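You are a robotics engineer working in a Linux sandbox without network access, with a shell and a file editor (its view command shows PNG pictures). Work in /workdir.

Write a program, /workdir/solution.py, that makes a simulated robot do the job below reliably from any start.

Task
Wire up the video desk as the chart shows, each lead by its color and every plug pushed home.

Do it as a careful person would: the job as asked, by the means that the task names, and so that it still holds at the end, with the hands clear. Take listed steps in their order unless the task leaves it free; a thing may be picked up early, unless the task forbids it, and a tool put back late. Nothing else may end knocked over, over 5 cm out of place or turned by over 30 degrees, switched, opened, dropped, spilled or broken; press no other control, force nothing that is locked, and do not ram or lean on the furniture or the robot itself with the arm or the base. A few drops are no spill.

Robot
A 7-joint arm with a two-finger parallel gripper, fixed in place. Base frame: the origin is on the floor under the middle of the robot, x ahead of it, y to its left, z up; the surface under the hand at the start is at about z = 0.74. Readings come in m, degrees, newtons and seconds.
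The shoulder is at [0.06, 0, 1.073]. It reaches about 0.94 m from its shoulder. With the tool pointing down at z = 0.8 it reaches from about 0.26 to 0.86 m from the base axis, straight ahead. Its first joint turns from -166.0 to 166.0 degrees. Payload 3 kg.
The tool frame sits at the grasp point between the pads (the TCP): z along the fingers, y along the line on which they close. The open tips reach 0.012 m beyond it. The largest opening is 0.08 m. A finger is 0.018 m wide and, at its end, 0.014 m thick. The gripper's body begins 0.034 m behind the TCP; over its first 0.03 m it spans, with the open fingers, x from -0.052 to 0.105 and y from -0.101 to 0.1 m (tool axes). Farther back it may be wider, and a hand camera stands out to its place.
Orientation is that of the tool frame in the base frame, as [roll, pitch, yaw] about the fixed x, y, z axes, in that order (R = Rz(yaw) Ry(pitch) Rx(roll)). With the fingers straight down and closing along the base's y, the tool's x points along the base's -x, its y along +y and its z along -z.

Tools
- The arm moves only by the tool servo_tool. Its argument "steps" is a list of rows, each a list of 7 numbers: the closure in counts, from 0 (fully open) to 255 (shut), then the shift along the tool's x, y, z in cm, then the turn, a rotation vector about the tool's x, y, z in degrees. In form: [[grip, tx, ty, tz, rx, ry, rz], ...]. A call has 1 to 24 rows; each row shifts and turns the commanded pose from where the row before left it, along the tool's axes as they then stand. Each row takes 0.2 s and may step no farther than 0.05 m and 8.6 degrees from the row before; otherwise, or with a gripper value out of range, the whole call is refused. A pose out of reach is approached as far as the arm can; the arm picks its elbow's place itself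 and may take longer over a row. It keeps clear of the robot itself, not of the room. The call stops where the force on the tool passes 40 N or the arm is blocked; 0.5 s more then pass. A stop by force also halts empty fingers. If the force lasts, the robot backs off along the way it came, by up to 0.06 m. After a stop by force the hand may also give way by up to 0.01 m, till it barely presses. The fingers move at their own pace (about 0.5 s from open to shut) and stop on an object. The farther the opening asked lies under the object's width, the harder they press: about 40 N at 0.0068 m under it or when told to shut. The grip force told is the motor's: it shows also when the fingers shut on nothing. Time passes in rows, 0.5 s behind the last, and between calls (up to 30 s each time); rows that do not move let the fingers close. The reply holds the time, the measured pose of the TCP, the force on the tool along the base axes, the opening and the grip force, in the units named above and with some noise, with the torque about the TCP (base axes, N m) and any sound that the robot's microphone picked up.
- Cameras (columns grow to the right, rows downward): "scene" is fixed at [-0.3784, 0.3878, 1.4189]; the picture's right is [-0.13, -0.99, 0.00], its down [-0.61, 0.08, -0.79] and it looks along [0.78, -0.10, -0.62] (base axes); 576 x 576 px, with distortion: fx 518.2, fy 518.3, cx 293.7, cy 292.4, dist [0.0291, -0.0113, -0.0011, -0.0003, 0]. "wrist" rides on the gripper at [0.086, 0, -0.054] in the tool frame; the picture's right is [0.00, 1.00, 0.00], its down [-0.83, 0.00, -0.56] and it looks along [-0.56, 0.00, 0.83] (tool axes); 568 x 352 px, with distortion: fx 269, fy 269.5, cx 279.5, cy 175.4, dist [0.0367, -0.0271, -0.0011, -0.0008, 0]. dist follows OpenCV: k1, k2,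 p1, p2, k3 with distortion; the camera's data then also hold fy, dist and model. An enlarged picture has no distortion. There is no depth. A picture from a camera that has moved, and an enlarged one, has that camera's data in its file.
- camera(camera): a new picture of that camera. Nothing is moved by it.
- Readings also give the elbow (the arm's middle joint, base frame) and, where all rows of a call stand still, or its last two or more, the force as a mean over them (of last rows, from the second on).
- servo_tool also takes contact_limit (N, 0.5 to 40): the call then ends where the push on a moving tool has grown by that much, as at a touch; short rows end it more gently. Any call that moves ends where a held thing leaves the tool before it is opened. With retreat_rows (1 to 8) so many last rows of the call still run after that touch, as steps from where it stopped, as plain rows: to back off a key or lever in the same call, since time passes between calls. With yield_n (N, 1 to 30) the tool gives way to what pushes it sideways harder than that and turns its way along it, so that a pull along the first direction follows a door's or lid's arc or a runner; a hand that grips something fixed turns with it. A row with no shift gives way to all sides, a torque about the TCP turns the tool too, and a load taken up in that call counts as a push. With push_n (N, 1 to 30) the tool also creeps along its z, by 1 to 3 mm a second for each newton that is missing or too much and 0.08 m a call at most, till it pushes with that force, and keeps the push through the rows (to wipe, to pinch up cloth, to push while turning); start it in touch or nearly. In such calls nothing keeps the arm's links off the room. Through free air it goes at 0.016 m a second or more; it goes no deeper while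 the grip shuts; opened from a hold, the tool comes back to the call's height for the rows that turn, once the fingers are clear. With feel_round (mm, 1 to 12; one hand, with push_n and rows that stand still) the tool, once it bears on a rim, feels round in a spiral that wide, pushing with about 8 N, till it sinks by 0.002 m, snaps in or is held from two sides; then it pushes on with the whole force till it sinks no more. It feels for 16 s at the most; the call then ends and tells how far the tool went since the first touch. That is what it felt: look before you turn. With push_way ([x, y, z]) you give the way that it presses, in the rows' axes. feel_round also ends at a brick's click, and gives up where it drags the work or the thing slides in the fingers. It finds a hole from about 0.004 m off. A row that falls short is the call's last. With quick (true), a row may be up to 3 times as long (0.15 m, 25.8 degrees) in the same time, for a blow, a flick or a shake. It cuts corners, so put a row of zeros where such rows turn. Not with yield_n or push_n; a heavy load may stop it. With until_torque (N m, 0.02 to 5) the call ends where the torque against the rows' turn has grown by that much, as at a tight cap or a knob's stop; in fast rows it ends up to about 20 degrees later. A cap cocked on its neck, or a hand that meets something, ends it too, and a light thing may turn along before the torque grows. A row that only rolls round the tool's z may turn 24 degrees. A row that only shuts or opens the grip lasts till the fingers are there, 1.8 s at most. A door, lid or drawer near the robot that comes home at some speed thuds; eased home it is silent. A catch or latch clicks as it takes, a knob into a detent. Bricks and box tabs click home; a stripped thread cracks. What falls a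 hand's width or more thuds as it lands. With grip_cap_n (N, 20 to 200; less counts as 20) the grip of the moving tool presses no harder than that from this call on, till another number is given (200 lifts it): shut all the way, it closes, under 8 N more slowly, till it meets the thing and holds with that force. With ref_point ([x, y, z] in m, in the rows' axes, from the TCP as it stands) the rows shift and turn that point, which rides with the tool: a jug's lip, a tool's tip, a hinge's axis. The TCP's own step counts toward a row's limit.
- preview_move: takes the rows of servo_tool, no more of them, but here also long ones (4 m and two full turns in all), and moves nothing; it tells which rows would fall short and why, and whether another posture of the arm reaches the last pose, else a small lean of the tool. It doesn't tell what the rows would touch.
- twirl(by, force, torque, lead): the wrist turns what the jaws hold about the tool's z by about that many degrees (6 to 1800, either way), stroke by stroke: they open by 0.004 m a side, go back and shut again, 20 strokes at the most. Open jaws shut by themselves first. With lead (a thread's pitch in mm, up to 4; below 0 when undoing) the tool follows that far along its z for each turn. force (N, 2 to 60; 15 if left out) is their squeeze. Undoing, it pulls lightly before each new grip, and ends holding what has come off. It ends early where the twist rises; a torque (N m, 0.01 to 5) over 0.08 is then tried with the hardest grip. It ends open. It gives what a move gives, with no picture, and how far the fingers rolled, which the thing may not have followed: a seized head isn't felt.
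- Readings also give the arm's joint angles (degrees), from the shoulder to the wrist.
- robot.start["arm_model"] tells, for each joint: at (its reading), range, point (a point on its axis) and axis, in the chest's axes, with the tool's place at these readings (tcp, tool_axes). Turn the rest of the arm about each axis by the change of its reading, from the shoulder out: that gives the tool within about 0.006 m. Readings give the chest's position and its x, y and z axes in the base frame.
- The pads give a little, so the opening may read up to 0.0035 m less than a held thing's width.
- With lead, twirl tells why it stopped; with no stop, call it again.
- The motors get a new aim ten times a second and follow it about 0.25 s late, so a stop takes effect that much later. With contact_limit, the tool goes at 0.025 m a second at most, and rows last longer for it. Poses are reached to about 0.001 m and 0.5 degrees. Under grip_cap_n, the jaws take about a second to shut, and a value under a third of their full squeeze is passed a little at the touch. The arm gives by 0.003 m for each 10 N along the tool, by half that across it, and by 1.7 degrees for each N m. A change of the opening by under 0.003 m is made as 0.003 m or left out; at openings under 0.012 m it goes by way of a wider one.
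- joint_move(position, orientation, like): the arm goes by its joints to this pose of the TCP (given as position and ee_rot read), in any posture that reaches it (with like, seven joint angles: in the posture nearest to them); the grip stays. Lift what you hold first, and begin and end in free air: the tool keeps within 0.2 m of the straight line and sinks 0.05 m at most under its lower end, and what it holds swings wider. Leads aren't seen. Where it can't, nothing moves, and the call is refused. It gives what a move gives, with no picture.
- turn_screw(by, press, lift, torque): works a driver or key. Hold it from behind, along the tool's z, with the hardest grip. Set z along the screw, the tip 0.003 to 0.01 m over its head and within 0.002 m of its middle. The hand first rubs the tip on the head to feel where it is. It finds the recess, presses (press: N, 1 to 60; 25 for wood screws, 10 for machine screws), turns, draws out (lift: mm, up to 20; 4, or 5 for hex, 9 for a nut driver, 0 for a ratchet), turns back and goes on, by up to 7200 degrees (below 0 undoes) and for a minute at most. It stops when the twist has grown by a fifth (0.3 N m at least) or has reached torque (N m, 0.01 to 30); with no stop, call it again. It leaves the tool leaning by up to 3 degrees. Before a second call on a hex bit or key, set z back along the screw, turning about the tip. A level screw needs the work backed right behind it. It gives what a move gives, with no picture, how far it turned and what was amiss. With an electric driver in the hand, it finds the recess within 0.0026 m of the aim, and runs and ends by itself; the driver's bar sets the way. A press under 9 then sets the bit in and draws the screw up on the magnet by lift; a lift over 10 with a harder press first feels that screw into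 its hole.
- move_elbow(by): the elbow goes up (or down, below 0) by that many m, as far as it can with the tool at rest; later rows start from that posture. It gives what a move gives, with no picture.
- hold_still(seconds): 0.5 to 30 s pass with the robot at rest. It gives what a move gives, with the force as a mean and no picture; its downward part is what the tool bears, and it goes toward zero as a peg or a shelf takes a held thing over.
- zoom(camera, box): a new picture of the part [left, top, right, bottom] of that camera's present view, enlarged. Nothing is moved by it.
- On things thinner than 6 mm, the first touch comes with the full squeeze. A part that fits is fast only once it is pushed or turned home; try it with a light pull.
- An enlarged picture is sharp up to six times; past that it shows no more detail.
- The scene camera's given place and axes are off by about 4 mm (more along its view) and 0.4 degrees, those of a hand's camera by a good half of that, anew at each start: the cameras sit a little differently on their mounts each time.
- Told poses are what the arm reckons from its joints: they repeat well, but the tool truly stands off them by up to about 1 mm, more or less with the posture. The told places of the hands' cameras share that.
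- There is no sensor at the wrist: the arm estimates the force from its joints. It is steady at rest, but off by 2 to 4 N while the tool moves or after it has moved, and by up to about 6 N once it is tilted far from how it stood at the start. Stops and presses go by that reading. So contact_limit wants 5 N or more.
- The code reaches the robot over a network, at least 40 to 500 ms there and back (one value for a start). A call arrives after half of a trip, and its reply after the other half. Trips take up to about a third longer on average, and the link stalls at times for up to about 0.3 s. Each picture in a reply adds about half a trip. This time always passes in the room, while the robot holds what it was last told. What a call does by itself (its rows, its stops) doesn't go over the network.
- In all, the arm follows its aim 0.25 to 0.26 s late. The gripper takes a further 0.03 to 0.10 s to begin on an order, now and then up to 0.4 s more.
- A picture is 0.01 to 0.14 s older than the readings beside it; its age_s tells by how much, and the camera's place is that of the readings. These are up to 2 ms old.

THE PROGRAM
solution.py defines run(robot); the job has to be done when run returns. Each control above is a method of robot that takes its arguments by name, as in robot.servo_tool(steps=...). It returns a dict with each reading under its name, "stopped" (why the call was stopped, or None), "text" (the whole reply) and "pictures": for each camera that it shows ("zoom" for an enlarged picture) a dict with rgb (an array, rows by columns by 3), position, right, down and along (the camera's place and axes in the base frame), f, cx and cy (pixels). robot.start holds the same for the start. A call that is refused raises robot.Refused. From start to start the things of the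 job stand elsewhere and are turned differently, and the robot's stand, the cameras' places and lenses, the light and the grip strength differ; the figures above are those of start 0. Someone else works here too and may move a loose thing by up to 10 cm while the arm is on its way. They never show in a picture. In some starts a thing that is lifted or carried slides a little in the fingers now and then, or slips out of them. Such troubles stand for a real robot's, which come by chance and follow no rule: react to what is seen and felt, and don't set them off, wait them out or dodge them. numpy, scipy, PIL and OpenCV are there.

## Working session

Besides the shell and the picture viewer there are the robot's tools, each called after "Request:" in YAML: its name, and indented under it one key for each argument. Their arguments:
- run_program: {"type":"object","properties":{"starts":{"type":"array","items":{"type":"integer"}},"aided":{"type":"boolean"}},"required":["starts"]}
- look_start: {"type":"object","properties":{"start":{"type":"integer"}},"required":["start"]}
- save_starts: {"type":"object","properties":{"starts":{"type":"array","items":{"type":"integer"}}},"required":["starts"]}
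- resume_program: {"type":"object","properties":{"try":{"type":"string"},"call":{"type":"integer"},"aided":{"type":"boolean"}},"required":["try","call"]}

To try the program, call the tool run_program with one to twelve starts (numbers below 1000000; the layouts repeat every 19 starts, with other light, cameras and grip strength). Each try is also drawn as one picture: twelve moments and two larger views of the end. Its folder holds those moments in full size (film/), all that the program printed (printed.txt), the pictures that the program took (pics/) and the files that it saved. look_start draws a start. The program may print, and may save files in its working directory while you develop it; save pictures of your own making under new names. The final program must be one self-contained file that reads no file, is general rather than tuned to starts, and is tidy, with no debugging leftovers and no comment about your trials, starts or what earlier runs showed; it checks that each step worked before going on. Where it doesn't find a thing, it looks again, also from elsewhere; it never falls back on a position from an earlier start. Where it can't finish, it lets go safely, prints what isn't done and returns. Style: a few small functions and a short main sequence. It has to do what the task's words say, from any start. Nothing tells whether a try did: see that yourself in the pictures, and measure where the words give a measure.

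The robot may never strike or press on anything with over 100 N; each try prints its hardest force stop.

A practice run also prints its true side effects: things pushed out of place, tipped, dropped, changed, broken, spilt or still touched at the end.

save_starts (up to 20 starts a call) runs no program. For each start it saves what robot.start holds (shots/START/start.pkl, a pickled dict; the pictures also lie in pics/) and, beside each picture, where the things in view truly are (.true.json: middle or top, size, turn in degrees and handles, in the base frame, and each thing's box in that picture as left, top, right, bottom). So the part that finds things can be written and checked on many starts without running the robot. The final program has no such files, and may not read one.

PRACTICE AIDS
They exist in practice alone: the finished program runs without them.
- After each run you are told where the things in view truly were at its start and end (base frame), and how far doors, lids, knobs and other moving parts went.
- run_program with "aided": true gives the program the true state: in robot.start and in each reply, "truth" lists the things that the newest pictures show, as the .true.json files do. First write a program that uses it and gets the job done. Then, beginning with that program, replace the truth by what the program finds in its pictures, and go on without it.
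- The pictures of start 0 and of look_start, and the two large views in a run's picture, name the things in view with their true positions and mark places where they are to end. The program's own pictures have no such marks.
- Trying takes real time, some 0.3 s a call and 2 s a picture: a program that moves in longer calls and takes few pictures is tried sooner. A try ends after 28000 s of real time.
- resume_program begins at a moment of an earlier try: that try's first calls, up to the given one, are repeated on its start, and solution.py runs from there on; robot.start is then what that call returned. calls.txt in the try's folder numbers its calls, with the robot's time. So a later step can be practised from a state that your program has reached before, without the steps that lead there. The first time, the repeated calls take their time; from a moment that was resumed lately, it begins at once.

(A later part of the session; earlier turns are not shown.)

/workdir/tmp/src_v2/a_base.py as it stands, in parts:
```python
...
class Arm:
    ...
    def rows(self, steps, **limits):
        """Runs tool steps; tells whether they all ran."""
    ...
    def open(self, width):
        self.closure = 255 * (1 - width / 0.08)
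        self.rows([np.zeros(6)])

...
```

```bash
cd /workdir; cat src/c_plugs.py
```

```text
# ---------------------------------------------------------------- finding the plugs

# For each colour, the range of its hue and the strength from which it counts, seen from the wood's tint.
HUES = {"red": (-8, 38, 0.35), "orange": (-77, -28, 0.22), "yellow": (-125, -79, 0.27),
        "green": (-185, -145, 0.40), "blue": (108, 152, 0.62)}
WHITE = -0.245 + 0.27j
KINDS = {socket.colour: socket.kind for socket in CHART}
MAP_STEP = 0.001  # size of a pixel in a map of the table


def ramp(value, low, high):
    return np.clip((value - low) / (high - low), 0, 1)


def tints(rgb):
    """Each pixel's red and blue over its green, on a log scale, as a complex number."""
    level = np.log(cv2.GaussianBlur(rgb, (0, 0), 0.8).astype(np.float32) + 10)
    return level[..., 0] - level[..., 1] + 1j * (level[..., 2] - level[..., 1])


class Palette:
    """Tells the colours apart, by their difference from the table's under the present light."""

    def __init__(self, view):
        table = view.sample(table_grid((-0.25, -0.03), (-0.25, 0.25)))
        tint = tints(table)[table.min(-1) > 0]
        self.wood = np.median(tint.real) + 1j * np.median(tint.imag)

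    def mask(self, rgb, colour):
        """How surely each pixel is of that colour, "black", or "other" than the table."""
        tint, light = tints(rgb) - self.wood, rgb.mean(-1) / np.median(rgb.mean(-1))
        if colour == "other":
            sure = ramp(abs(tint), 0.14, 0.22)
        elif colour == "black":
            sure = ramp(light, 0.75, 0.5) * ramp(abs(tint - WHITE), 0.3, 0.2)
        elif colour == "white":
            sure = ramp(light, 0.75, 1.05) * ramp(abs(tint - WHITE), 0.27, 0.15)
        else:
            low, high, strength = HUES[colour]
            off = abs(np.angle(tint * np.exp(-0.5j * np.radians(low + high)), deg=True)) - (high - low) / 2
            sure = ramp(abs(tint), 0.7 * strength, 1.3 * strength) * ramp(off, 3, -3)
        return sure.astype(np.float32)


def table_grid(xs, ys):
    x, y = np.meshgrid(np.arange(*xs, MAP_STEP), np.arange(*ys, MAP_STEP))
    return np.dstack([x, y, LYING_Z + 0 * x])


def body_shape(kind):
    """Points that span a plug's body."""
    if kind is JACK:
        rings = ((-BODY / 2, 0.0063), (0.0004 - BODY / 2, 0.0071), (0.0012 - BODY / 2, 0.0074), (BODY / 2, 0.0073))
        return np.array([(x, radius * np.cos(turn), radius * np.sin(turn))
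                         for x, radius in rings for turn in np.linspace(0, 2 * np.pi, 24, endpoint=False)])
    ways = np.array([way for way in product((-2, -1, 0, 1, 2), repeat=3) if max(map(abs, way)) == 2], float)
    corners = np.array(list(product((-1, 1), repeat=3))) * (np.array([BODY, kind.width, kind.height]) / 2 - 0.0023)
    ways *= 0.0023 / np.linalg.norm(ways, axis=1, keepdims=True)
    return np.vstack([corner + ways[(ways * corner >= 0).all(1)] for corner in corners])


PIN = np.array([(BODY / 2 + x, radius * np.cos(turn), radius * np.sin(turn))
                for x, radius in ((0, 0.0031), (0.0275, 0.0031), (0.03, 0.0015))
                for turn in np.linspace(0, 2 * np.pi, 16, endpoint=False)])
BLADE = box_corners((BODY / 2, BODY / 2 + VIDEO.nose), (-0.007, 0.007), (-0.0025, 0.0025))
TAIL = box_corners((-BODY / 2, -BODY / 2 - BOOT - 0.004), (-0.004, 0.004), (-0.004, 0.004))


def seated(socket):
    """The frame of a plug that is home in the socket."""
    return frame([-BODY / 2, socket.y, SOCKET_Z])


def covered(view, solids):
    """The pixels that lie within any of these convex solids."""
    image = np.zeros(view.rgb.shape[:2], np.uint8)
    for points in solids:
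        cv2.fillConvexPoly(image, cv2.convexHull(np.clip(view.project(points), -9999, 9999).astype(np.int32)), 1)
    return image


def blurred(layer, width):
    return cv2.GaussianBlur(layer, (0, 0), width / MAP_STEP)


class Map:
    """The table as seen from above: a layer for each colour, taken from the nearest view."""

    def __init__(self, views, palette, done):
        self.grid = table_grid((-0.34, 0), (-0.56, 0.56))
        self.eyes = [view.pose[:3, 3] for view in views]
        solids = [box_corners((-0.002, 0.1), (d.y - d.width / 2 - 0.002, d.y + d.width / 2 + 0.002), (0, d.height))
                  for d in DEVICES]
        solids += [apply(seated(socket), 1.2 * body_shape(socket.kind)) for socket in done]
        nearest = np.full(self.grid.shape[:2], np.inf)
        self.layers = {name: np.zeros(nearest.shape, np.float32) for name in (*KINDS, "black", "other")}
        for view in views:
            distance = np.linalg.norm(self.grid - view.pose[:3, 3], axis=-1) / view.focal[0]
            better = (view.sample(self.grid, 1 - covered(view, solids + view.fingers)) > 0) & (distance < nearest)
            nearest[better] = distance[better]
            for name, layer in self.layers.items():
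                layer[better] = view.sample(self.grid, palette.mask(view.rgb, name))[better]

    def pixels(self, points):
        return ((np.asarray(points)[..., :2] - self.grid[0, 0, :2]) / MAP_STEP).astype(np.float32)

    def at(self, layer, points):
        pixels = self.pixels(points)
        return cv2.remap(layer, pixels.reshape(1, -1, 2), None, cv2.INTER_LINEAR).reshape(pixels.shape[:-1])

    def shadow(self, solid, margin):
        """The pixels that a convex solid hides, with a margin round them."""
        eye = min(self.eyes, key=lambda eye: np.linalg.norm(eye - solid[0]))
        hull = cv2.convexHull(self.pixels(eye + (solid - eye) * (eye[2] - LYING_Z) / (eye[2] - solid[:, 2:])))
        image = cv2.fillConvexPoly(np.zeros(self.grid.shape[:2], np.uint8), hull.round().astype(np.int32), 1)
        return cv2.dilate(image, np.ones((3, 3)), iterations=round(margin / MAP_STEP)) > 0

    def foreign(self, colours):
        """A layer of the things that have one of these colours."""
        return cv2.morphologyEx(np.max([self.layers[name] for name in colours], axis=0), cv2.MORPH_OPEN, np.ones((3, 3)))

    def trace(self, plug, colour, length=0.16):
        """Frames every 5 mm along that length of the plug's cord, each facing the plug."""
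        own, poses = blurred(self.layers[colour], 0.0015), [plug @ frame([-BODY / 2 - BOOT, 0, 0])]
        onward = [(-0.004 * step, 0, 0) for step in (1, 2, 3, 4)]
        while 0.005 * len(poses) <= length:
            ways = [poses[-1] @ frame(yaw=turn) for turn in range(-32, 33, 4)]
            seen = [self.at(own, apply(way, onward)).mean() - 0.01 * abs(i - 8) for i, way in enumerate(ways)]
            if max(seen) < 0.1:
                break
            poses.append(ways[np.argmax(seen)] @ frame([-0.005, 0, 0]))
        return poses

    def crossing(self, plug, colour, others):
        """How far from the plug its cord first runs under a lead of one of the other colours."""
        cord = self.trace(plug, colour, 0.25)
        cord += [cord[-1] @ frame([-0.005 * step, 0, 0]) for step in (1, 2)]
        spots = np.hstack([apply(pose, table_grid((0, 0.0045), (-0.003, 0.0035)))[:, ::-1] for pose in cord[1:]])
        hidden = self.at(self.layers[colour], spots).max(0) < 0.6
        under = np.flatnonzero(hidden & np.any([self.at(self.layers[other], spots[3]) > 0.6 for other in others], axis=0))
        return under[1] * MAP_STEP if len(under) > 1 else np.inf

    def litter(self, plug, cord, colour):
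        """A layer of everything but this plug and the traced stretch of its cord."""
        kind = KINDS[colour]
        line = cv2.polylines(np.zeros(self.grid.shape[:2], np.uint8),
                             [self.pixels([pose[:3, 3] for pose in [plug, *cord]]).round().astype(np.int32)], False, 1, 11)
        itself = self.shadow(apply(plug, body_shape(kind)), 0.003) | (line > 0)
        nose = self.shadow(apply(plug, PIN if kind is JACK else BLADE), 0.003)
        others = self.foreign(set(KINDS) - {colour}) * (1 - self.layers[colour])
        return np.where(itself, others, np.where(nose, self.foreign(HUES), self.layers["other"]))

    def plugs(self, colour):
        """Frames of the loose plugs of that colour, the clearest first."""
        kind, bulk, found = KINDS[colour], blurred(self.layers[colour], 0.006), []
        crossed = self.foreign(set(KINDS) - {colour})
        for _ in range(5):
            spot = np.unravel_index(bulk.argmax(), bulk.shape)
            if bulk[spot] < 0.33:
                break
            poses = np.array([frame(self.grid[spot], yaw) @ frame([dx, dy, 0]) for yaw in range(0, 360, 8)
                              for dx in np.arange(-0.012, 0.013, 0.003) for dy in (-0.003, 0, 0.003)])
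            filled, score = self.plug_likeness(poses, colour, crossed)
            opposed = poses[:, :3, 0] @ poses[score.argmax(), :3, 0] < 0
            likeness, best = max((score[i] + 0.02 * len(self.trace(poses[i], colour, 0.075)), i)
                                 for i in (score.argmax(), (score - 9 * ~opposed).argmax()))
            if filled[best] > 0.6:
                found.append((likeness, poses[best]))
            bulk[self.shadow(apply(poses[best], body_shape(kind)), 0.006)] = 0
            bulk[spot] = 0
        return [pose for _, pose in sorted(found, key=lambda item: -item[0])]

    def plug_likeness(self, poses, colour, crossed):
        """For each pose, how well the colour fills a body there, and how like a plug the place is in all."""
        kind, half, own, black = KINDS[colour], BODY / 2, self.layers[colour], self.layers["black"]

        def share(layer, xs, ys):
            patch = np.array(list(product(np.linspace(*xs, 7), np.linspace(*ys, 4))))
            spots = patch @ poses[:, :2, :2].transpose(0, 2, 1) + poses[:, None, :2, 3]
            return np.concatenate([self.at(layer, part).mean(1) for part in np.array_split(spots, 4)])

        side = kind.width / 2
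        filled = share(np.maximum(own, 0.6 * crossed), (0.002 - half, half - 0.002), (0.002 - side, side - 0.002))
        beside = sum(share(own, (-half, half), (way * (side + 0.002), way * (side + 0.006))) for way in (-1, 1))
        sleeve = share(black, (-half - 0.008, -half - 0.002), (-0.0015, 0.0015))
        cord = share(own, (-half - 0.020, -half - 0.011), (-0.002, 0.002))
        ahead = share(own, (half + 0.003, half + 0.018), (-0.002, 0.002))
        nose = share(black, (half + 0.002, half + kind.nose), (-0.002, 0.002) if kind is JACK else (-0.006, 0.006))
        return filled, filled - 0.5 * beside + 0.2 * sleeve + 0.3 * cord - 0.3 * ahead + 0.1 * nose

    def loose(self, done):
        """The frames of the loose plugs, by the sockets that they are to go in."""
        loose = {}
        for colour in KINDS:
            sockets = [socket for socket in CHART if socket.colour == colour and socket not in done]
            plugs = sorted(self.plugs(colour)[:len(sockets)] if sockets else [], key=lambda plug: -plug[1, 3])
            if len(plugs) < len(sockets):
                sockets = [min(sockets, key=lambda socket: abs(socket.y - plug[1, 3])) for plug in plugs]
            loose.update(zip(sockets, plugs))
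        return loose


def outline(view, pose, shape, others, spacing=0.0012):
    """Points along the shape's outline in the view, but for those over the other shapes; and the outward ways."""
    pixels = view.project(apply(pose, shape))
    hull = cv2.convexHull(pixels.astype(np.float32), returnPoints=False)[:, 0]
    hull = np.append(hull, hull[0])
    sides = np.diff(pixels[hull], axis=0)
    lengths = np.linalg.norm(sides, axis=1) + 1e-9
    ends = np.cumsum(lengths)
    along = np.arange(0, ends[-1], spacing * view.scale(pose[:3, 3]))
    side = np.searchsorted(ends, along)
    rest = ((ends[side] - along) / lengths[side])[:, None]
    points = rest * shape[hull[side]] + (1 - rest) * shape[hull[side + 1]]
    free = view.sample(apply(pose, points)[None], covered(view, [apply(pose, other) for other in others]))[0] == 0
    return points[free], ((sides / lengths[:, None])[side, ::-1] * [1, -1])[free]


def find_edges(view, mask, spots, ways, reach):
    """Looks across an outline for the end of the mask; gives the pixels found and how clear each is."""
    scale = view.scale(spots[0])
    depth = max(3, int(2 * 0.0006 * scale))
    offsets = np.arange(-int(2 * reach * scale) - depth, int(2 * reach * scale) + depth + 1) / 2
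    across = (view.project(spots)[:, None] + offsets[:, None] * ways[:, None]).astype(np.float32)
    kernel = np.sign(np.arange(depth, -depth - 1, -1, dtype=np.float32))[None] / depth
    drop = cv2.filter2D(cv2.remap(mask, across, None, cv2.INTER_LINEAR), -1, kernel)
    shades = cv2.remap(cv2.GaussianBlur(view.rgb, (0, 0), 1).astype(np.float32), across, None, cv2.INTER_LINEAR)
    change = np.linalg.norm(cv2.filter2D(np.sqrt(shades), -1, kernel), axis=-1)
    near = cv2.dilate(drop, np.ones((1, depth + 1)))
    best = (np.maximum(near, 0) * change)[:, depth:-depth].argmax(1) + depth
    rows = np.arange(len(best))
    return across[rows, best], ramp(near[rows, best], 0.15, 0.5)


def fit_outline(view, mask, outline_at, guess, spread):
    """The frame near the guess whose outline lies on the mask's edges; its outline points, and which of them do."""
    step, spread, scale = np.zeros(6), np.array(spread), view.scale(guess[:3, 3])
    for reach in (0.006, 0.004, 0.003, 0.002, 0.0012):
        points, ways = outline_at(guess @ nudge(step))
        found, clear = find_edges(view, mask, apply(guess @ nudge(step), points), ways, reach)

        def misses(step):
            return ((view.project(apply(guess @ nudge(step), points)) - found) * ways).sum(1) / scale

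        step = least_squares(lambda step: np.append(clear * np.arctan(misses(step) / (reach / 4)), step / spread),
                             step, x_scale=spread, max_nfev=15).x
    return guess @ nudge(step), points, clear * (abs(misses(step)) < 0.0005)


def fit_lying(view, palette, colour, guess):
    """The frame of a plug on the table."""
    body = body_shape(KINDS[colour])
    pose = fit_outline(view, palette.mask(view.rgb, colour), lambda pose: outline(view, pose, body, [TAIL]),
                       guess, [0.005, 0.005, 0.0002, 0.3, 0.3, 10])[0]
    return frame([*pose[:2, 3], LYING_Z], angles(pose)[2])


def fit_seated(view, palette, socket):
    """The frame of the plug in the socket, from the outline of its rear half; None if no plug shows there."""
    body, light = body_shape(socket.kind), view.rgb.max(-1).astype(np.float32)
    top = np.median(view.sample(apply(seated(socket), box_corners((-0.012, -0.008), (-0.002, 0.002), [0.007]))[None], light))
    mask = palette.mask(view.rgb, socket.colour) * ramp(light, 0.45 * top, 0.65 * top + 1)

    def rear(pose):
        points, ways = outline(view, pose, body, [TAIL], 0.0008)
        return points[points[:, 0] < 0.004], ways[points[:, 0] < 0.004]

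    for gap in np.arange(0, socket.kind.nose, 0.005):
        pose, points, good = fit_outline(view, mask, rear, frame([-gap, 0, 0]) @ seated(socket),
                                         [0.005, 0.002, 0.0005, 1, 1, 5])
        end = points[:, 0] < 0.002 - BODY / 2
        debug("  seat", socket.name, np.round((inv(seated(socket)) @ pose)[:3, 3] * 1000, 1), np.round(angles(pose), 1), round(good[end].mean(), 2), round(good[~end].mean(), 2))
        if min(good[end].mean(), good[~end].mean()) > 0.65:
            return pose
    return None


def fit_held(view, palette, colour, guess):
    """The frame of the plug between the fingers, from the outline of its two ends; None if these don't show."""
    kind, body = KINDS[colour], body_shape(KINDS[colour])
    mask = np.maximum(palette.mask(view.rgb, colour), palette.mask(view.rgb, "other") * (1 - covered(view, view.fingers)))

    def ends(pose):
        parts = [outline(view, pose, body, [TAIL, PIN * [1, 1.3, 1]] if kind is JACK else [TAIL], 0.0006)]
        parts += [outline(view, pose, PIN, [1.1 * body], 0.0006)] if kind is JACK else []
        points, ways = map(np.vstack, zip(*parts))
        keep = (points[:, 0] < 0.003 - BODY / 2) | (points[:, 0] > BODY / 2 - 0.003) & (abs(points[:, 1]) < kind.width / 2 - 0.0025)
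        return points[keep], ways[keep]

    fits = []
    for pitch, back in product((0, -7, 7), (0, -0.005, 0.005)):
        pose, points, good = fit_outline(view, mask, ends, guess @ frame([back, 0, 0], pitch=pitch),
                                         [0.004, 0.002, 0.003, 0.3, 8, 0.5])
        front = points[:, 0] > 0
        fits.append((min(good[front].sum() / max(front.sum(), 8), good[~front].mean()), pose))
        if fits[-1][0] > 0.8:
            break
    share, pose = max(fits, key=lambda fit: fit[0])
    debug("  share", round(share, 2), len(fits))
    return pose if share > 0.55 else None
```

```bash
cd /workdir; cat src/d_plan.py; cat src/dev.py; cat build.sh
```

```text
# ---------------------------------------------------------------- planning a move

TRAVEL_Z, CARRY_Z = 0.11, 0.068
CLEAN = 2.5  # a grasp that costs no more than this catches nothing but the plug
STEPS = np.array([(x, y, 0) for x, y in product(np.arange(-0.1, 0.101, 0.01), repeat=2) if np.hypot(x, y) > 0.025])
Grasp = namedtuple("Grasp", "cost hand opening hold")  # hold: the plug in the tool frame, once gripped
Move = namedtuple("Move", "cost socket grasp path place")  # the hand's poses; the plug's new place, None if its socket


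def hand_points(opening):
    """Points that fill the hand and the gap between its fingers, in the tool frame."""
    boxes = [((-0.021, 0.021), (-0.102, 0.102), (-0.055, -0.034)), ((-0.028, 0.028), (-0.102, 0.102), (-0.1, -0.055)),
             ((-0.052, -0.028), (-0.04, 0.04), (-0.08, -0.042)), ((0.075, 0.11), (-0.022, 0.022), (-0.08, -0.046)),
             ((-0.009, 0.009), (-opening / 2 - 0.016, opening / 2 + 0.016), (-0.034, 0.012))]
    return np.vstack([np.stack(np.meshgrid(*(np.linspace(*ends, int(np.ptp(ends) / step) + 2)
                                             for ends, step in zip(box, (0.007, 0.014, 0.007)))), -1).reshape(-1, 3)
                      for box in boxes])


def has_room(arm, hand, opening, done):
    """Whether the hand can stand there, clear of the devices, the chart and the plugs that are in."""
    boxes = [((0, d.y - d.width / 2, 0), (d.depth, d.y + d.width / 2, d.height)) for d in DEVICES]
    boxes += [((0.06, -0.27, 0), (0.09, -0.17, 0.13)), ((0.12, -0.5, 0), (0.3, 0.5, 0.5))]
    for socket in done:
        boxes += [((-length, socket.y - width / 2, SOCKET_Z - 0.0075), (0, socket.y + width / 2, SOCKET_Z + top))
                  for length, width, top in ((BODY + BOOT, socket.kind.width, 0.0075), (0.075, 0.012, 0))]
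    if not arm.reaches(hand):
        return False
    points = apply(hand, hand_points(opening))
    return all(np.maximum(low - points, points - high).max(1).min() > 0.002 for low, high in np.array(boxes))


def docking(arm, socket, hold, done):
    """The hand's pose with the held plug home, rolled about a jack's pin if it has to be; or None."""
    for roll in (0, 6, -6, 12, -12, 18, -18, 24, -24) if socket.kind is JACK else (0,):
        hand = seated(socket) @ frame(roll=roll) @ inv(hold)
        if has_room(arm, hand, socket.kind.width + 0.008, done):
            return hand
    return None


def pinch(tilt, clearance=0.0015):
    """The hand at a point of a lying plug's axis, its fingertips that far over the table."""
    back = 0.012 + 0.009 * np.tan(np.radians(tilt)) - (LYING_Z - clearance) / np.cos(np.radians(tilt))
    return hand_at([0, 0, 0], 0, tilt) @ frame([0, 0, -back])


def new_cord(socket, loose):
    """Roughly where serving the socket lays cord that was not there before."""
    t, mate = np.linspace(0, 1, 50)[:, None], loose.get(MATES[socket], seated(MATES[socket]))
    for sweep in np.arange(0.04, 0.3, 0.01):
        a, b, d, c = (apply(plug, [-BODY / 2 - BOOT - back, 0, 0])[:2]
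                      for plug in (seated(socket), mate) for back in (0, sweep))
        cord = (1 - t) ** 3 * a + 3 * t * (1 - t) * ((1 - t) * b + t * c) + t ** 3 * d
        if np.linalg.norm(np.diff(cord, axis=0), axis=1).sum() > CORD:
            break
    return np.vstack([seated(socket)[:2, 3], cord[:24] if MATES[socket] in loose else cord])


def cover(cord, places):
    """How much the cord hinders taking plugs at these places; most where it hangs in the air, near the devices."""
    distance = np.linalg.norm(cord - places[..., None, :2], axis=-1)
    return (ramp(distance, 0.048, 0.025) * (5 + 5 * ramp(cord[:, 0], -0.12, -0.08))).max(-1)


class Planner:
    """Weighs the moves that can be made with one loose plug."""

    def __init__(self, arm, table, socket, loose, done, tried):
        self.arm, self.table, self.socket, self.loose, self.done = arm, table, socket, loose, done
        self.tried = [move.grasp.hand[:2, 3] for move in tried if move.socket == socket]
        self.plug, self.kind, self.mate = loose[socket], socket.kind, loose.get(MATES[socket], seated(MATES[socket]))
        self.cord = table.trace(self.plug, socket.colour)
        self.litter = table.litter(self.plug, self.cord, socket.colour)
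        self.nearby = blurred(self.litter, 0.008)
        others = {other.colour for other in loose} - {socket.colour}
        self.pinned = 8 * ramp(table.crossing(self.plug, socket.colour, others), 0.25, 0.05)  # the cost of lifting it

    def crowding(self, place, opening):
        """The cost of what lies under, between or close by open fingers at that place."""
        x, y = np.meshgrid(np.linspace(-0.012, 0.012, 13), np.linspace(-1, 1, 33) * (opening / 2 + 0.016))
        weight = np.where(abs(y) < opening / 2 + 0.013, 60, 20)
        return (weight * self.table.at(self.litter, apply(place, np.dstack([x, y, 0 * x])))).mean()

    def grasps(self, spots, width, clearance, best_tilt):
        """The grasps at these spots (cost, frame) of the plug or its cord for which there is room, the cheapest first."""
        options = []
        for (cost, spot), skew, way, slack in product(spots, (0, 10, -10, 20, -20), (0, 180), (0.012, 0.007)):
            opening = width + slack + 0.0005 * abs(skew)
            cost += self.crowding(spot @ frame(yaw=skew), opening) + 0.033 * abs(skew) + 0.003 * way + 80 * (0.012 - slack)
            cost += sum(1.5 * ramp(np.linalg.norm(spot[:2, 3] - place), 0.025, 0.005) for place in self.tried)
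            options += [(cost + 0.04 * abs(tilt - best_tilt), spot, skew, way, tilt, opening) for tilt in (6, 10, 14, 18, 22)]
        for cost, spot, skew, way, tilt, opening in sorted(options, key=lambda option: option[0]):
            square, hand = (spot @ frame(yaw=way + turn) @ pinch(tilt, clearance) for turn in (0, skew))
            if has_room(self.arm, hand, opening, self.done):
                yield Grasp(cost, hand, opening, inv(square) @ self.plug)

    def body_grasps(self):
        """Grasps of the body. The lead's own cord does not show against it, so that is looked for round it."""
        body = apply(self.plug, body_shape(self.kind))
        ring = self.table.shadow(body, 0.008) & ~self.table.shadow(body, 0.004)
        tangle = 50 * (self.litter * self.table.layers[self.socket.colour])[ring].mean()
        spots = [(tangle + 40 * abs(along + 0.002), self.plug @ frame([along, 0, 0]))
                 for along in (0.008, 0.003, -0.002, -0.006, -0.010, -0.013)]
        return self.grasps(spots, self.kind.width, 0.0015, 14)

    def lifting(self, grasp):
        """The hand's way up with the plug, which it first draws out from under whatever lies across its front."""
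        plug, tip = grasp.hand @ grasp.hold, BODY / 2 + self.kind.nose
        xs = np.arange(0, tip + 0.006, 0.002)
        x, y = np.meshgrid(xs, np.arange(-0.02, 0.021, 0.002))
        crossed = xs[self.table.at(self.litter, apply(plug, np.dstack([x, y, 0 * x]))).sum(0) > 1.5]
        back = tip + 0.008 - min(crossed, default=tip - 0.007)
        hands = (plug @ frame([tip - back, 0, 0.002], pitch=pitch) @ frame([-tip, 0, 0]) @ inv(grasp.hold)
                 for pitch in (300 * back, 0))
        drawn = next((hand for hand in hands if has_room(self.arm, hand, self.kind.width, self.done)), grasp.hand)
        return [drawn, raised(drawn, CARRY_Z)]

    def place_costs(self, places):
        """How bad these places are for the plug, now and once the other cords are in."""
        cords = [new_cord(other, plugs) for other in self.loose if other != self.socket
                 for plugs in (self.loose, {}) if other != MATES[self.socket] or plugs]
        cost = np.max([0 * places[:, 0]] + [cover(cord, places) for cord in cords], axis=0)
        cost += 50 * self.table.at(blurred(self.litter, 0.016), places) + 8 * np.linalg.norm(places - self.plug[:3, 3], axis=1)
        apart = places - self.mate[:3, 3]
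        cost += 20 * np.maximum(0.04 - apart[:, 1] * np.sign(self.socket.y - MATES[self.socket].y), 0)
        cost += 30 * np.maximum(np.linalg.norm(apart, axis=1) - 0.2, 0)
        return np.where((abs(places[:, 0] + 0.155) < 0.09) & (abs(places[:, 1]) < 0.44), cost, np.inf)

    def cheapest(self, costs, places, grasp, slack, path_to):
        """The move to the cheapest place, by its index, for which the hand has room and the cord is long enough."""
        for i in takewhile(lambda i: costs[i] < np.inf, np.argsort(costs)[:60]):
            hand = path_to(i)
            taut = np.linalg.norm(hand[:3, 3] - apply(self.mate, [-BODY / 2 - BOOT, 0, 0])) > slack
            if not taut and hand[0, 3] > -0.3 and has_room(self.arm, hand, grasp.opening, self.done):
                return [Move(grasp.cost + costs[i], self.socket, grasp, [hand], places[i])]
        return []

    def drags(self, grasp, costs, places, slack):
        """The move that drags the plug by the best of STEPS, given what these cost and where they take it."""
        swept = grasp.hand[:3, 3] + STEPS[:, None] * np.linspace(0.3, 1, 12)[:, None]
        return self.cheapest(costs + 20 * self.table.at(self.nearby, swept).max(1), places, grasp, slack,
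                             lambda i: frame(STEPS[i] + [0, 0, 0.002]) @ grasp.hand)

    def shifts(self):
        """Ways to bring the plug to a better place: dragged by body, pin or sleeve, carried, or drawn by its cord."""
        lengths, heading, places = np.linalg.norm(STEPS, axis=1), angles(self.plug)[2], self.plug[:3, 3] + STEPS
        costs, ahead = self.place_costs(places), STEPS @ self.plug[:3, 0] / lengths
        ends = [(1.5, spot) for spot in self.cord[1:4]]
        ends += [(1.5, self.plug @ frame([BODY / 2 + 0.017, 0, 0]))] if self.kind is JACK else []
        for grasp in islice(self.grasps(ends, 0.007, 0.001, 6), 1):
            yield from self.drags(grasp, costs + 1 + ahead, places, 0.25)
        for grasp in islice(self.body_grasps(), 1):
            yield from self.drags(grasp, costs + 0.5 * grasp.cost * (1 + ahead) + 0.015 * max(abs(heading) - 60, 0), places, 0.27)
            turned = heading - np.clip(heading - np.clip(heading, -30, 30), -90, 90)
            for move in self.cheapest(costs + 0.3 + self.pinned, places, grasp, 0.27,
                                      lambda i: frame(places[i], turned) @ inv(grasp.hold)):
                if grasp.cost < CLEAN:
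                    yield move._replace(path=[*self.lifting(grasp), raised(move.path[0], CARRY_Z), *move.path])
        track = np.array([(self.plug @ frame([-back, 0, 0]))[:3, 3] for back in np.arange(0, 0.025, 0.005)]
                         + [spot[:3, 3] for spot in self.cord])
        costs = self.place_costs(track) + 9 * (np.arange(len(track)) < 5)
        for i, spot in list(enumerate(self.cord))[1:-1:3]:
            pull = spot[:3, 3] - self.plug[:3, 3]
            drawn = np.clip(STEPS @ pull / np.linalg.norm(pull) / 0.005, 0, len(track) - 1).astype(int)
            for grasp in islice(self.grasps([(1 + 0.03 * i, spot)], 0.007, 0.0005, 6), 1):
                yield from self.drags(grasp, costs[drawn] + 30 * (lengths - 0.005 * drawn), track[drawn], CORD - 0.03 - 0.005 * i)

    def insertion(self):
        """The move that plugs it in, if it can be taken cleanly; or None."""
        for grasp in takewhile(lambda grasp: grasp.cost < CLEAN, self.body_grasps()):
            if grasp.hold[0, 0] < 0 and grasp.hold[0, 3] < 0.005 and docking(self.arm, self.socket, grasp.hold, self.done) is not None:
                return Move(grasp.cost + self.pinned, self.socket, grasp, self.lifting(grasp), None)
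        return None


def best_move(arm, table, sockets, loose, done, tried):
    """The best move with any of these sockets' plugs.

    An insertion is charged for the loose plugs that its cord will cover. A shift is charged as
    the insertion that it makes way for, unless it frees a plug that cannot be taken at all.
    """
    planners = {socket: Planner(arm, table, socket, loose, done, tried) for socket in loose}
    cords = {socket: new_cord(socket, loose) for socket in loose}
    insertions = {socket: planner.insertion() for socket, planner in planners.items()}

    def charge(socket, shift=None):
        places = {other: plug[:3, 3] for other, plug in loose.items()} | ({shift.socket: shift.place} if shift else {})
        return (sum(cover(cords[socket], place) for other, place in places.items() if other != socket)
                + (insertions[socket].cost if insertions[socket] else 4 + planners[socket].pinned))

    moves = [insertions[socket]._replace(cost=charge(socket)) for socket in sockets if insertions[socket]]
    for socket in sockets:
        hindered = [other for other in loose if other != socket and cover(cords[other], loose[socket][:3, 3]) > 1]
        for shift in planners[socket].shifts() if hindered or not insertions[socket] else ():
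            then = [charge(other, shift) for other in hindered if charge(other, shift) < charge(other) - 1]
            then += [] if insertions[socket] else [2]
            moves += [shift._replace(cost=1.8 + 0.6 * shift.cost + min(then))] if then else []
    for m in moves: debug("  option", m.socket.name, np.round(loose[m.socket][:2, 3], 3), round(angles(loose[m.socket])[2]), round(m.grasp.cost, 2), round(planners[m.socket].pinned, 1), m.place is None or np.round(m.path[-1][:2, 3] - m.grasp.hand[:2, 3], 2), len(m.path), round(m.cost, 2))
    if not moves:
        debug("MOVE none")
        raise Trouble("no plug can be taken")
    return min(moves, key=lambda move: move.cost + 0.5 * sum(other.socket == move.socket for other in tried)
               - 0.5 * (MATES[move.socket] in done))


# ---- development wrapper
import pickle as _pk, time as _tm
_LOG = []
_TXT = open("debug.txt", "w")
_ST = {"n": 0, "t": 0}
def debug(*a):
    print(f"[{_ST['n']} {_ST['t']}]", *a, file=_TXT, flush=True)
class _Spy:
    def __init__(s, robot):
        s._r = robot; s.start = robot.start; s.Refused = robot.Refused
        _LOG.append(("start", {}, {k: v for k, v in robot.start.items() if k != "pictures"}))
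    def __getattr__(s, name):
        def call(**kw):
            r = getattr(s._r, name)(**kw)
            _ST["n"] += 1; _ST["t"] = r.get("t", _ST["t"])
            _LOG.append((name, kw, {k: v for k, v in r.items() if k != "pictures"}, {k: {a: b for a, b in p.items() if a != "rgb"} for k, p in r.get("pictures", {}).items()}))
            return r
        return call
_run = run
def run(robot):
    np.set_printoptions(suppress=True, linewidth=200)
    try:
        _run(_Spy(robot))
    finally:
        _pk.dump(_LOG, open("log.pkl", "wb"))
#!/bin/bash
cd /workdir; cat src/[a-z]_*.py src/dev.py > solution.py; python3 -c "import ast;ast.parse(open('solution.py').read())"
```

```bash
cd /workdir; cat src/e_work.py; cat summ.py
```

```text
# ---------------------------------------------------------------- handling a plug

SNAG = 8  # a carried lead that pulls back with this many newtons is caught on something
FIRM = 30  # newtons that are enough for a plug that has snapped in
MOVES, SETBACKS = 70, 20  # the most that are borne before giving up


def overview(arm, angle):
    """Pictures of the whole table in front of the devices, from one of several angles."""
    arm.open(0.08)
    x, aside, tilt = ((-0.17, 0, -15), (-0.21, 0.05, -8), (-0.13, -0.05, -22))[angle % 3]
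    views = []
    for y in (-0.3, 0, 0.3)[::-1 if arm.pose[1, 3] > 0 else 1]:
        hand = hand_at([x, y + aside, 0.30], tilt=tilt)
        arm.go(hand if arm.reaches(hand) else hand_at([-0.21, 0.8 * y, 0.30], tilt=-8))
        if y == 0:
            arm.straighten()
        views.append(arm.look(box_corners((-0.31, 0.02), (y - 0.17, y + 0.17), [0])))
    return views


def look_closely(arm, palette, views, plug, colour, done):
    """The map with a close view added and the plug's frame, from as straight above as the arm can look."""
    x, y = plug[:2, 3]
    stands = (hand_looking_at([min(x, -0.06), y, 0], 0.23, 0, tilt) for tilt in (-22, -12, -2, 8, 18))
    arm.go(next((hand for hand in stands if has_room(arm, hand, 0.08, done)), hand_at([-0.16, y, 0.22])))
    view = arm.look(box_corners((x - 0.1, x + 0.08), (y - 0.12, y + 0.12), [0]))
    table = Map([*views, view], palette, done)
    near = [pose for pose in table.plugs(colour) if np.linalg.norm(pose[:3, 3] - plug[:3, 3]) < 0.025]
    if not near:
        raise Trouble("the plug is no longer there")
    plug = fit_lying(view, palette, colour, near[0])
    debug("hover", np.round(plug[:3, 3], 4), np.round(angles(plug), 1))
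    return table, plug


def holds(arm, width):
    return arm.closure == 255 and abs(arm.reading["opening"] + 0.001 - width) < 0.002


def grip(arm, hand, opening):
    """Comes down on the pose with the fingers that far open, and shuts them."""
    arm.open(opening)
    arm.go(raised(hand, max(TRAVEL_Z, arm.pose[2, 3] - 0.03)))
    arm.go(raised(hand, hand[2, 3] + 0.03), within=0.001)
    if not arm.line(hand, stride=0.005, contact_limit=8) and arm.pose[2, 3] > hand[2, 3] + 0.003:
        raise Trouble("the fingers met something")
    arm.open(0)
    debug("closed", arm.reading["opening"], arm.reading["contact_force"], np.round(arm.pose[:3, 3] - hand[:3, 3], 4))


def let_go(arm):
    """Opens the fingers a little and lifts the hand clear."""
    arm.open(min(arm.reading["opening"] + 0.01, 0.08))
    arm.line(raised(arm.pose, max(arm.pose[2, 3], TRAVEL_Z)))


def measure_hold(arm, palette, socket, hold):
    """The plug's frame in the tool frame, seen with the table behind it."""
    stands = [hand_at([x, socket.y + aside, CARRY_Z], tilt=tilt)
              for x, tilt in ((-0.115, -12), (-0.15, -2)) for aside in (0, 0.02, -0.02)]
    for hand in list(filter(arm.reaches, stands))[:3]:
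        arm.go(hand, contact_limit=SNAG)
        if not holds(arm, socket.kind.width):
            raise Trouble("the plug is not rightly in the fingers")
        view = arm.look(apply(arm.pose @ hold, box_corners((-0.025, 0.05), (-0.022, 0.022), (-0.016, 0.02))))
        plug = fit_held(view, palette, socket.colour, arm.pose @ hold)
        if plug is not None:
            seen = inv(hold) @ inv(arm.pose) @ plug
            debug("hold", np.round(seen[:3, 3] * 1000, 1), np.round(angles(seen), 1), arm.reading["opening"])
            return hold @ frame(seen[:3, 3], pitch=angles(seen)[1])
    raise Trouble("the plug is not seen in the fingers")


def press(arm, way, latched):
    """Pushes the held plug on by that way, then ever harder, till it has snapped in and goes no farther."""
    step, snaps = [*(0.2 * arm.pose[0, :3]), 0, 0, 0], arm.heard["snap"]
    for count in [max(int(way / 0.002), 0) + 1] + [1] * 11:
        before = arm.pose[0, 3]
        ran = arm.rows([step] * count + [np.zeros(6)])
        debug("press", np.round(arm.pose[:3, 3], 4), np.round(arm.desk[:3, :3].T @ arm.reading["contact_force"], 1), arm.heard["snap"] - snaps, ran)
        bottomed = latched and arm.pose[0, 3] - before < 0.001
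        latched = latched or arm.heard["snap"] > snaps
        firm = latched and -arm.desk[:3, 0] @ arm.reading["contact_force"] > FIRM
        if not ran or bottomed or firm or arm.pose[0, 3] > -0.012:
            return


def insert(arm, kind, dock):
    """Feeds the plug in, feeling for the hole if it has to, and presses; tells whether it snapped home."""
    def short_of(gap):
        return frame([-gap, 0, 0]) @ dock

    def entered():
        return dock[0, 3] - arm.pose[0, 3] < kind.nose - 0.004

    snaps = arm.heard["snap"]
    arm.go(short_of(kind.nose + 0.005), within=0.0005, contact_limit=SNAG)
    arm.line(short_of(kind.nose - 0.012 if kind is JACK else -0.002), stride=0.002, contact_limit=8 if kind is JACK else 20)
    debug("probe", np.round(arm.pose[:3, 3] - dock[:3, 3], 4), bool(arm.reading["stopped"]), arm.heard["snap"] - snaps)
    if not entered():
        arm.rows([np.zeros(6)] * 3, push_n=9, feel_round=3, push_way=arm.pose[0, :3].tolist())
        debug("felt", np.round(arm.pose[:3, 3] - dock[:3, 3], 4), arm.reading["stopped"])
    if arm.heard["snap"] > snaps:
        press(arm, 0, True)
    elif entered():
        press(arm, dock[0, 3] - arm.pose[0, 3] + 0.002, False)
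    return arm.heard["snap"] > snaps


def plug_in(arm, palette, socket, hold, done):
    """Takes the lifted plug into the socket, looking at it anew after each miss."""
    for higher in (0, 0, 0.002, -0.002):
        hold = measure_hold(arm, palette, socket, hold)
        dock = docking(arm, socket, hold, done)
        if dock is None:
            raise Trouble("the plug sits badly in the fingers")
        if insert(arm, socket.kind, frame([0, 0, higher]) @ dock):
            done.append(socket)
            return
        if arm.pose[0, 3] > min(dock[0, 3] + 0.003, -0.012):
            done.append(socket)
            raise Trouble("the fingers slid along the plug")
        arm.go(frame([-socket.kind.nose - 0.015, 0, 0]) @ dock, stride=0.005)
    raise Trouble("the plug does not go in")


def topple(arm, done):
    """Lets a plug that stood on edge fall flat, by tilting it past its balance first."""
    lifted = raised(arm.pose, 0.06)
    for roll in np.random.default_rng().permutation([42, -42]):
        if has_room(arm, lifted @ frame(roll=roll), 0.04, done):
            arm.go(lifted, contact_limit=SNAG)
            arm.go(lifted @ frame(roll=roll), contact_limit=SNAG)
            arm.open(0.04)
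            arm.go(raised(lifted, TRAVEL_Z))
            return True
    return False


def carry_out(arm, palette, move, done):
    """Grips the plug and makes the move; if that fails, brings the plug back the way it came."""
    grip(arm, move.grasp.hand, move.grasp.opening)
    if move.socket.kind is VIDEO and holds(arm, VIDEO.height) and topple(arm, done):
        return
    if len(move.path) > 1 and not holds(arm, move.socket.kind.width):
        raise Trouble("the fingers did not close on the plug alone")
    trail = [arm.pose]
    try:
        arm.go(frame([0, 0, 0.002]) @ arm.pose)
        for hand in move.path:
            arm.go(hand, contact_limit=SNAG)
            trail.append(hand)
        if move.place is None:
            plug_in(arm, palette, move.socket, move.grasp.hold, done)
    except Trouble:
        for hand in reversed(trail) if arm.reading["opening"] > 0.001 and move.socket not in done else ():
            arm.line(hand, contact_limit=SNAG)
        raise


# ---------------------------------------------------------------- the job

def measure_gap(arm, palette, socket, done):
    """How far the socket's plug stands out of home; None if none shows there."""
    stands = [hand_looking_at([-0.025, socket.y, SOCKET_Z], 0.21, yaw, tilt)
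              for yaw, tilt in ((0, -12), (25, 5), (-25, 5), (0, 15))]
    for hand in [hand for hand in stands if has_room(arm, hand, 0.08, done)]:
        arm.go(hand)
        view = arm.look(apply(seated(socket), box_corners((-0.06, 0.025), (-0.03, 0.03), [0])))
        plug = fit_seated(view, palette, socket)
        if plug is not None:
            return -apply(plug, box_corners([BODY / 2], (-socket.kind.width / 2, socket.kind.width / 2), [0]))[:, 0].min()
    return None


def push_home(arm, socket, gap, done):
    """Takes the plug in the socket by its sleeve, so that the fingers bear on its back, and presses."""
    dock = docking(arm, socket, inv(frame([-BODY / 2 - 0.011, 0, 0]) @ pinch(6)), set(done) - {socket})
    if dock is not None:
        grip(arm, frame([-gap, 0, 0]) @ dock, 0.026)
        press(arm, gap + 0.008, gap < 0.002)
        let_go(arm)


def inspect(arm, palette, done, pushes):
    """Looks at each plug that went in: presses those that stand out, and strikes empty sockets off the list.

    Tells whether all was in order.
    """
    debug("MOVE inspect")
    in_order = True
    for socket in sorted(done, key=lambda socket: socket.y * arm.pose[1, 3], reverse=True):
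        arm.open(0.08)
        gap = measure_gap(arm, palette, socket, done)
        if gap is None:
            debug("OUT", socket.name, gap)
            in_order = False
            done.remove(socket)
        elif gap > (0.001 if pushes[socket] else 0.0005):
            debug("PROUD", socket.name, gap)
            in_order = False
            pushes[socket] += 1
            push_home(arm, socket, gap, done)
    return in_order


def advance(arm, palette, views, done, tried):
    """Picks a move from the overview, plans it again from close by and makes it; notes it in tried if no plug goes in."""
    table = Map(views, palette, done)
    loose = table.loose(done)
    move = best_move(arm, table, loose, loose, done, tried)
    socket = move.socket
    debug("MOVE", socket.name)
    try:
        table, loose[socket] = look_closely(arm, palette, views, loose[socket], socket.colour, done)
        move = best_move(arm, table, [socket], loose, done, tried)
        g = move.grasp; debug("grasp", round(g.cost, 2), np.round((inv(loose[socket]) @ g.hand)[:3, 3], 3), np.round(angles(inv(loose[socket]) @ g.hand)), round(g.opening, 3), np.round(move.path[-1][:2, 3] - g.hand[:2, 3], 3), len(move.path), move.place is None)
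        carry_out(arm, palette, move, done)
    finally:
        if socket not in done:
            tried.append(move)


def wire_up(arm, done):
    """Plugs in one plug after another, keeping their sockets in done; checks them after any mishap and at the end."""
    tried, pushes, setbacks, mishap = [], Counter(), 0, False
    for _ in range(MOVES):
        checking = arm.heard.pop("pop", 0) or mishap or len(done) == len(CHART)
        try:
            views, mishap = overview(arm, setbacks), False
            palette = Palette(views[1])
            if not checking:
                advance(arm, palette, views, done, tried)
            elif inspect(arm, palette, done, pushes) and len(done) == len(CHART):
                return
        except (Trouble, arm.robot.Refused) as trouble:
            debug("TROUBLE", str(trouble)[:90])
            setbacks, mishap = setbacks + 1, not checking
            if setbacks > SETBACKS:
                raise
        let_go(arm)
    raise Trouble("gave up after too many moves")


def run(robot):
    arm, done = Arm(robot), []
    try:
        survey(arm)
        debug("desk", *arm.desk[:3, 3], angles(arm.desk)[2], *arm.mount[:3, 3], *Rotation.from_matrix(arm.mount[:3, :3]).as_rotvec(degrees=True), *arm.offsets)
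        wire_up(arm, done)
    except (Trouble, robot.Refused) as trouble:
        print(trouble)
        let_go(arm)
    missing = [socket.name for socket in CHART if socket not in done]
    print("Not plugged in: " + ", ".join(missing) if missing else "All plugs are home.")


import sys
from devtools import *
for d in sorted(glob.glob(f'runs/{sys.argv[1]}*')):
    r=Run(d); print('==',d, 'moves',len(r.lines('MOVE')),'t',r.reading(len(r.log)-1)['t'], open(d+'/printed.txt').read().strip()[-150:])
    ev=[(n,l.split('] ',1)[1]) for k in ('TROUBLE','OUT ','PROUD','felt') for n,l in r.lines('] '+k)]+[(n,l) for n,l in r.sounds() if 'snap' not in l]
    ev+=[(n,'SHIFT '+l.split('grasp ')[1].replace('array','')) for n,l in r.lines('] grasp') if l.endswith('False')]
    mv=r.lines('MOVE')
    for n,l in sorted(ev):
        k=max([i for i,(m,_) in enumerate(mv) if m<=n] or [0]); print(f'  {k} c{n} {mv[k][1].split("MOVE ")[1] if mv else ""}:',l[:130])
    print('  inserts',len(r.lines('] probe')),'snaps',sum('snap' in l for n,l in r.sounds()))
```

```bash
cd /workdir; cat mkres.py; cat tmp/t12.py; ls runs | tail -15; cat tmp/body.py 2>/dev/null | head -40
```

```text
"""usage: mkres.py RUN CALL body.py  -> solution.py for resume_program; body defines test(arm, robot, done)"""
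import sys
from devtools import *
r=Run(sys.argv[1]); n=int(sys.argv[2]); s0=r.log[0][2]
w=json.load(open(r.dir+'/pics/000_wrist.json'))
w={k:w[k] for k in ('position','right','down','along','f','fy','cx','cy','dist')}
clo=[e[1]['steps'][-1][0] for e in r.log[1:n+1] if e[0]=='servo_tool'][-1]
pre=f'''
def run(robot):
    now = robot.start
    robot.start = dict({ {k:s0[k] for k in ('chest position','arm_model','position','ee_rot')}!r}, pictures={{"wrist": dict({w!r}, rgb=np.zeros((352,568,3),np.uint8))}})
    arm = Arm(robot); arm.reading = {{k: v for k, v in {r.reading(n)!r}.items()}} if "position" not in now else now
    arm.desk = frame({r.deskv[:3]}, {r.deskv[3]}); arm.mount = nudge({r.deskv[4:10] or [0]*6}); arm.closure = {clo}; arm.offsets = np.array({r.deskv[10:17] or [0]*7})
    debug("desk", *{r.deskv})
    test(arm, robot)
'''
open('solution.py','w').write(source()+open(sys.argv[3]).read()+pre+open('src/dev.py').read())
import sys; sys.path.insert(0,'.')
from devtools import *
g=load_src(); np.set_printoptions(suppress=True,precision=4,linewidth=160); globals().update({k:v for k,v in g.items() if not k.startswith('__') and k!='debug'})
r=Run(sys.argv[1])
for n in range(int(sys.argv[2]),int(sys.argv[3])):
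    e=r.log[n]
    if e[0]!='servo_tool': print(n,e[0]); continue
    arm=arm_of(g,r,n); print(n,len(e[1]['steps']),e[1].get('contact_limit'),arm.pose[:3,3],np.round(angles(arm.pose),1),np.round(arm.desk[:3,:3].T@arm.reading['contact_force'],1),np.round(arm.desk[:3,:3].T@arm.reading['torque'],2),arm.reading['opening'],(arm.reading['stopped'] or '')[:30])
015_start27
015_start29
015_start30
016_start23
016_start28
016_start31
016_start32
016_start33
016_start34
016_start35
016_start36
016_start37
017_start34
018_start34
019_start34

def test(arm, robot):
    def show(tag):
        print(tag, np.round(arm.pose[:3, 3], 4), np.round(angles(arm.pose), 1), np.round(arm.desk[:3, :3].T @ arm.reading["contact_force"], 1), np.round(arm.desk[:3, :3].T @ arm.reading["torque"], 2), (arm.reading["stopped"] or "")[:70], dict(arm.heard))
    socket = CHART[0]
    let_go(arm)
    dock = docking(arm, socket, inv(frame([-BODY / 2 - 0.011, 0, 0]) @ pinch(6)), [])
    grip(arm, frame([-0.018, 0, 0]) @ dock, 0.026); show("grip")
    step = [*(0.2 * arm.pose[0, :3]), 0, 0, 0]
    for i in range(8):
        ok = arm.rows([step] * 2, yield_n=3); show("yield")
        if not ok or arm.heard["snap"]: break
    arm.look()
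```

```bash
cd /workdir; grep -h "press\|probe" runs/016_start31/debug.txt | head -70
```

```text
[51 89.0] probe [-0.0031  0.0007 -0.0005] False 0
[52 90.7] press [-0.0213  0.2595  0.0429] [-19.    1.1   5.6] 1 True
[53 92.0] press [-0.0212  0.2595  0.043 ] [-25.3   0.2   6.7] 1 True
[80 146.8] probe [-0.0027  0.0007 -0.0006] True 0
[81 148.4] press [-0.0268  0.0237  0.0441] [-19.9   1.2   5.2] 0 True
[82 149.9] press [-0.0226  0.0236  0.0439] [-14.3   2.1   3.5] 1 True
[83 151.2] press [-0.0221  0.0236  0.044 ] [-20.6   1.3   5.5] 1 True
[109 208.2] probe [-0.0019  0.0006 -0.0008] False 0
[110 209.7] press [-0.0213  0.0698  0.0436] [-10.5   1.6   1.9] 1 True
[111 210.9] press [-0.0212  0.0697  0.0436] [-15.8   2.7   3.5] 1 True
[135 264.0] probe [-0.0027  0.0001 -0.0008] False 0
[136 265.6] press [-0.0226  0.2114  0.044 ] [-18.2  -0.    4.9] 1 True
[137 266.9] press [-0.0225  0.2115  0.044 ] [-21.6  -0.4   5.5] 1 True
[162 326.7] probe [-0.0192  0.0004 -0.0007] True 0
[163 329.9] press [-0.0281  0.1154  0.0424] [-24.1   0.2   8.6] 0 True
[164 331.4] press [-0.0242  0.1155  0.0423] [-24.8   1.1   8.3] 0 True
[165 332.8] press [-0.0197  0.1154  0.0421] [-21.5   0.8   7.6] 1 True
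[166 334.1] press [-0.0185  0.1155  0.0421] [-25.9   1.1   7.6] 1 True
[167 335.3] press [-0.0185  0.1155  0.0422] [-31.4  -0.1   9. ] 1 True
[191 388.4] probe [-0.0187  0.0002 -0.0003] False 0
[192 391.6] press [-0.0242  0.3456  0.0431] [-15.7  -0.6   4.3] 0 True
[193 393.1] press [-0.0218  0.3456  0.0431] [-18.9   0.3   8. ] 1 True
[194 394.4] press [-0.0218  0.3456  0.0431] [-24.1  -0.2   9.4] 1 True
[220 446.5] probe [-0.0019  0.0007 -0.0004] False 0
[221 447.9] press [-0.0271 -0.0223  0.0431] [-14.    1.7   1.8] 0 True
[222 449.4] press [-0.0253 -0.0223  0.0432] [-20.5   3.2   3.9] 1 True
[223 450.7] press [-0.0253 -0.0223  0.0433] [-26.3   3.2   5.5] 1 True
[249 504.1] probe [-0.0193  0.0006  0.0007] False 0
[250 507.4] press [-0.0265 -0.3105  0.0433] [-25.5  10.1   7.1] 0 True
[251 508.8] press [-0.0209 -0.3107  0.0435] [-23.6   7.2   7.2] 0 True
[252 510.3] press [-0.0188 -0.3104  0.0436] [-26.8   9.8   8.1] 1 True
[253 511.5] press [-0.0187 -0.3104  0.0437] [-30.7   9.6   8.8] 1 True
[336 684.9] probe [-0.0013  0.0012 -0.0001] False 0
[337 686.4] press [-0.0356 -0.219   0.0444] [-13.4   5.1   4.6] 0 True
[338 687.8] press [-0.0319 -0.219   0.0442] [-14.1   3.3   3.2] 1 True
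[339 689.0] press [-0.0319 -0.2191  0.0441] [-21.5   6.1   5.1] 1 True
[364 748.0] probe [-0.0188  0.0006  0.0002] False 0
[365 751.2] press [-0.0229 -0.0683  0.0438] [-13.3   3.7   1.7] 1 True
[366 752.5] press [-0.022  -0.0685  0.044 ] [-15.7   2.1   1.5] 1 True
[393 815.8] probe [-0.0196  0.0007 -0.0004] False 0
[394 819.0] press [-0.0301 -0.1145  0.0427] [-32.6   5.9   9.1] 0 True
[395 820.5] press [-0.0265 -0.1143  0.0418] [-32.7   7.3   9. ] 0 True
[396 822.0] press [-0.0189 -0.1143  0.0417] [-23.    4.6   5.8] 0 True
[397 823.2] press [-0.0176 -0.1144  0.0417] [-22.8   5.    5.4] 0 True
[398 824.5] press [-0.0154 -0.1143  0.0416] [-23.7   5.2   6. ] 1 True
[399 825.7] press [-0.0146 -0.1142  0.0416] [-26.4   6.7   6.9] 1 True
[425 878.4] probe [-0.0195  0.001  -0.    ] False 0
[426 881.6] press [-0.0292 -0.3583  0.0422] [-32.5  11.9   7.6] 0 True
[427 883.1] press [-0.0224 -0.3581  0.0419] [-23.    8.6   4.8] 0 True
[428 884.6] press [-0.0178 -0.3581  0.0417] [-24.1   7.8   4.3] 0 True
[429 885.8] press [-0.0164 -0.3583  0.0418] [-22.8   7.    4.3] 1 True
[430 887.1] press [-0.0159 -0.3582  0.0417] [-27.4   9.6   5.2] 1 True
```

```bash
cd /workdir; python3 - <<'E'
p='src/e_work.py'; s=open(p).read()
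s=s.replace("ran = arm.rows([step] * count + [np.zeros(6)])","ran = arm.rows([step] * count, yield_n=3)")
open(p,'w').write(s)
E
./build.sh
```

```text
(no output)
```

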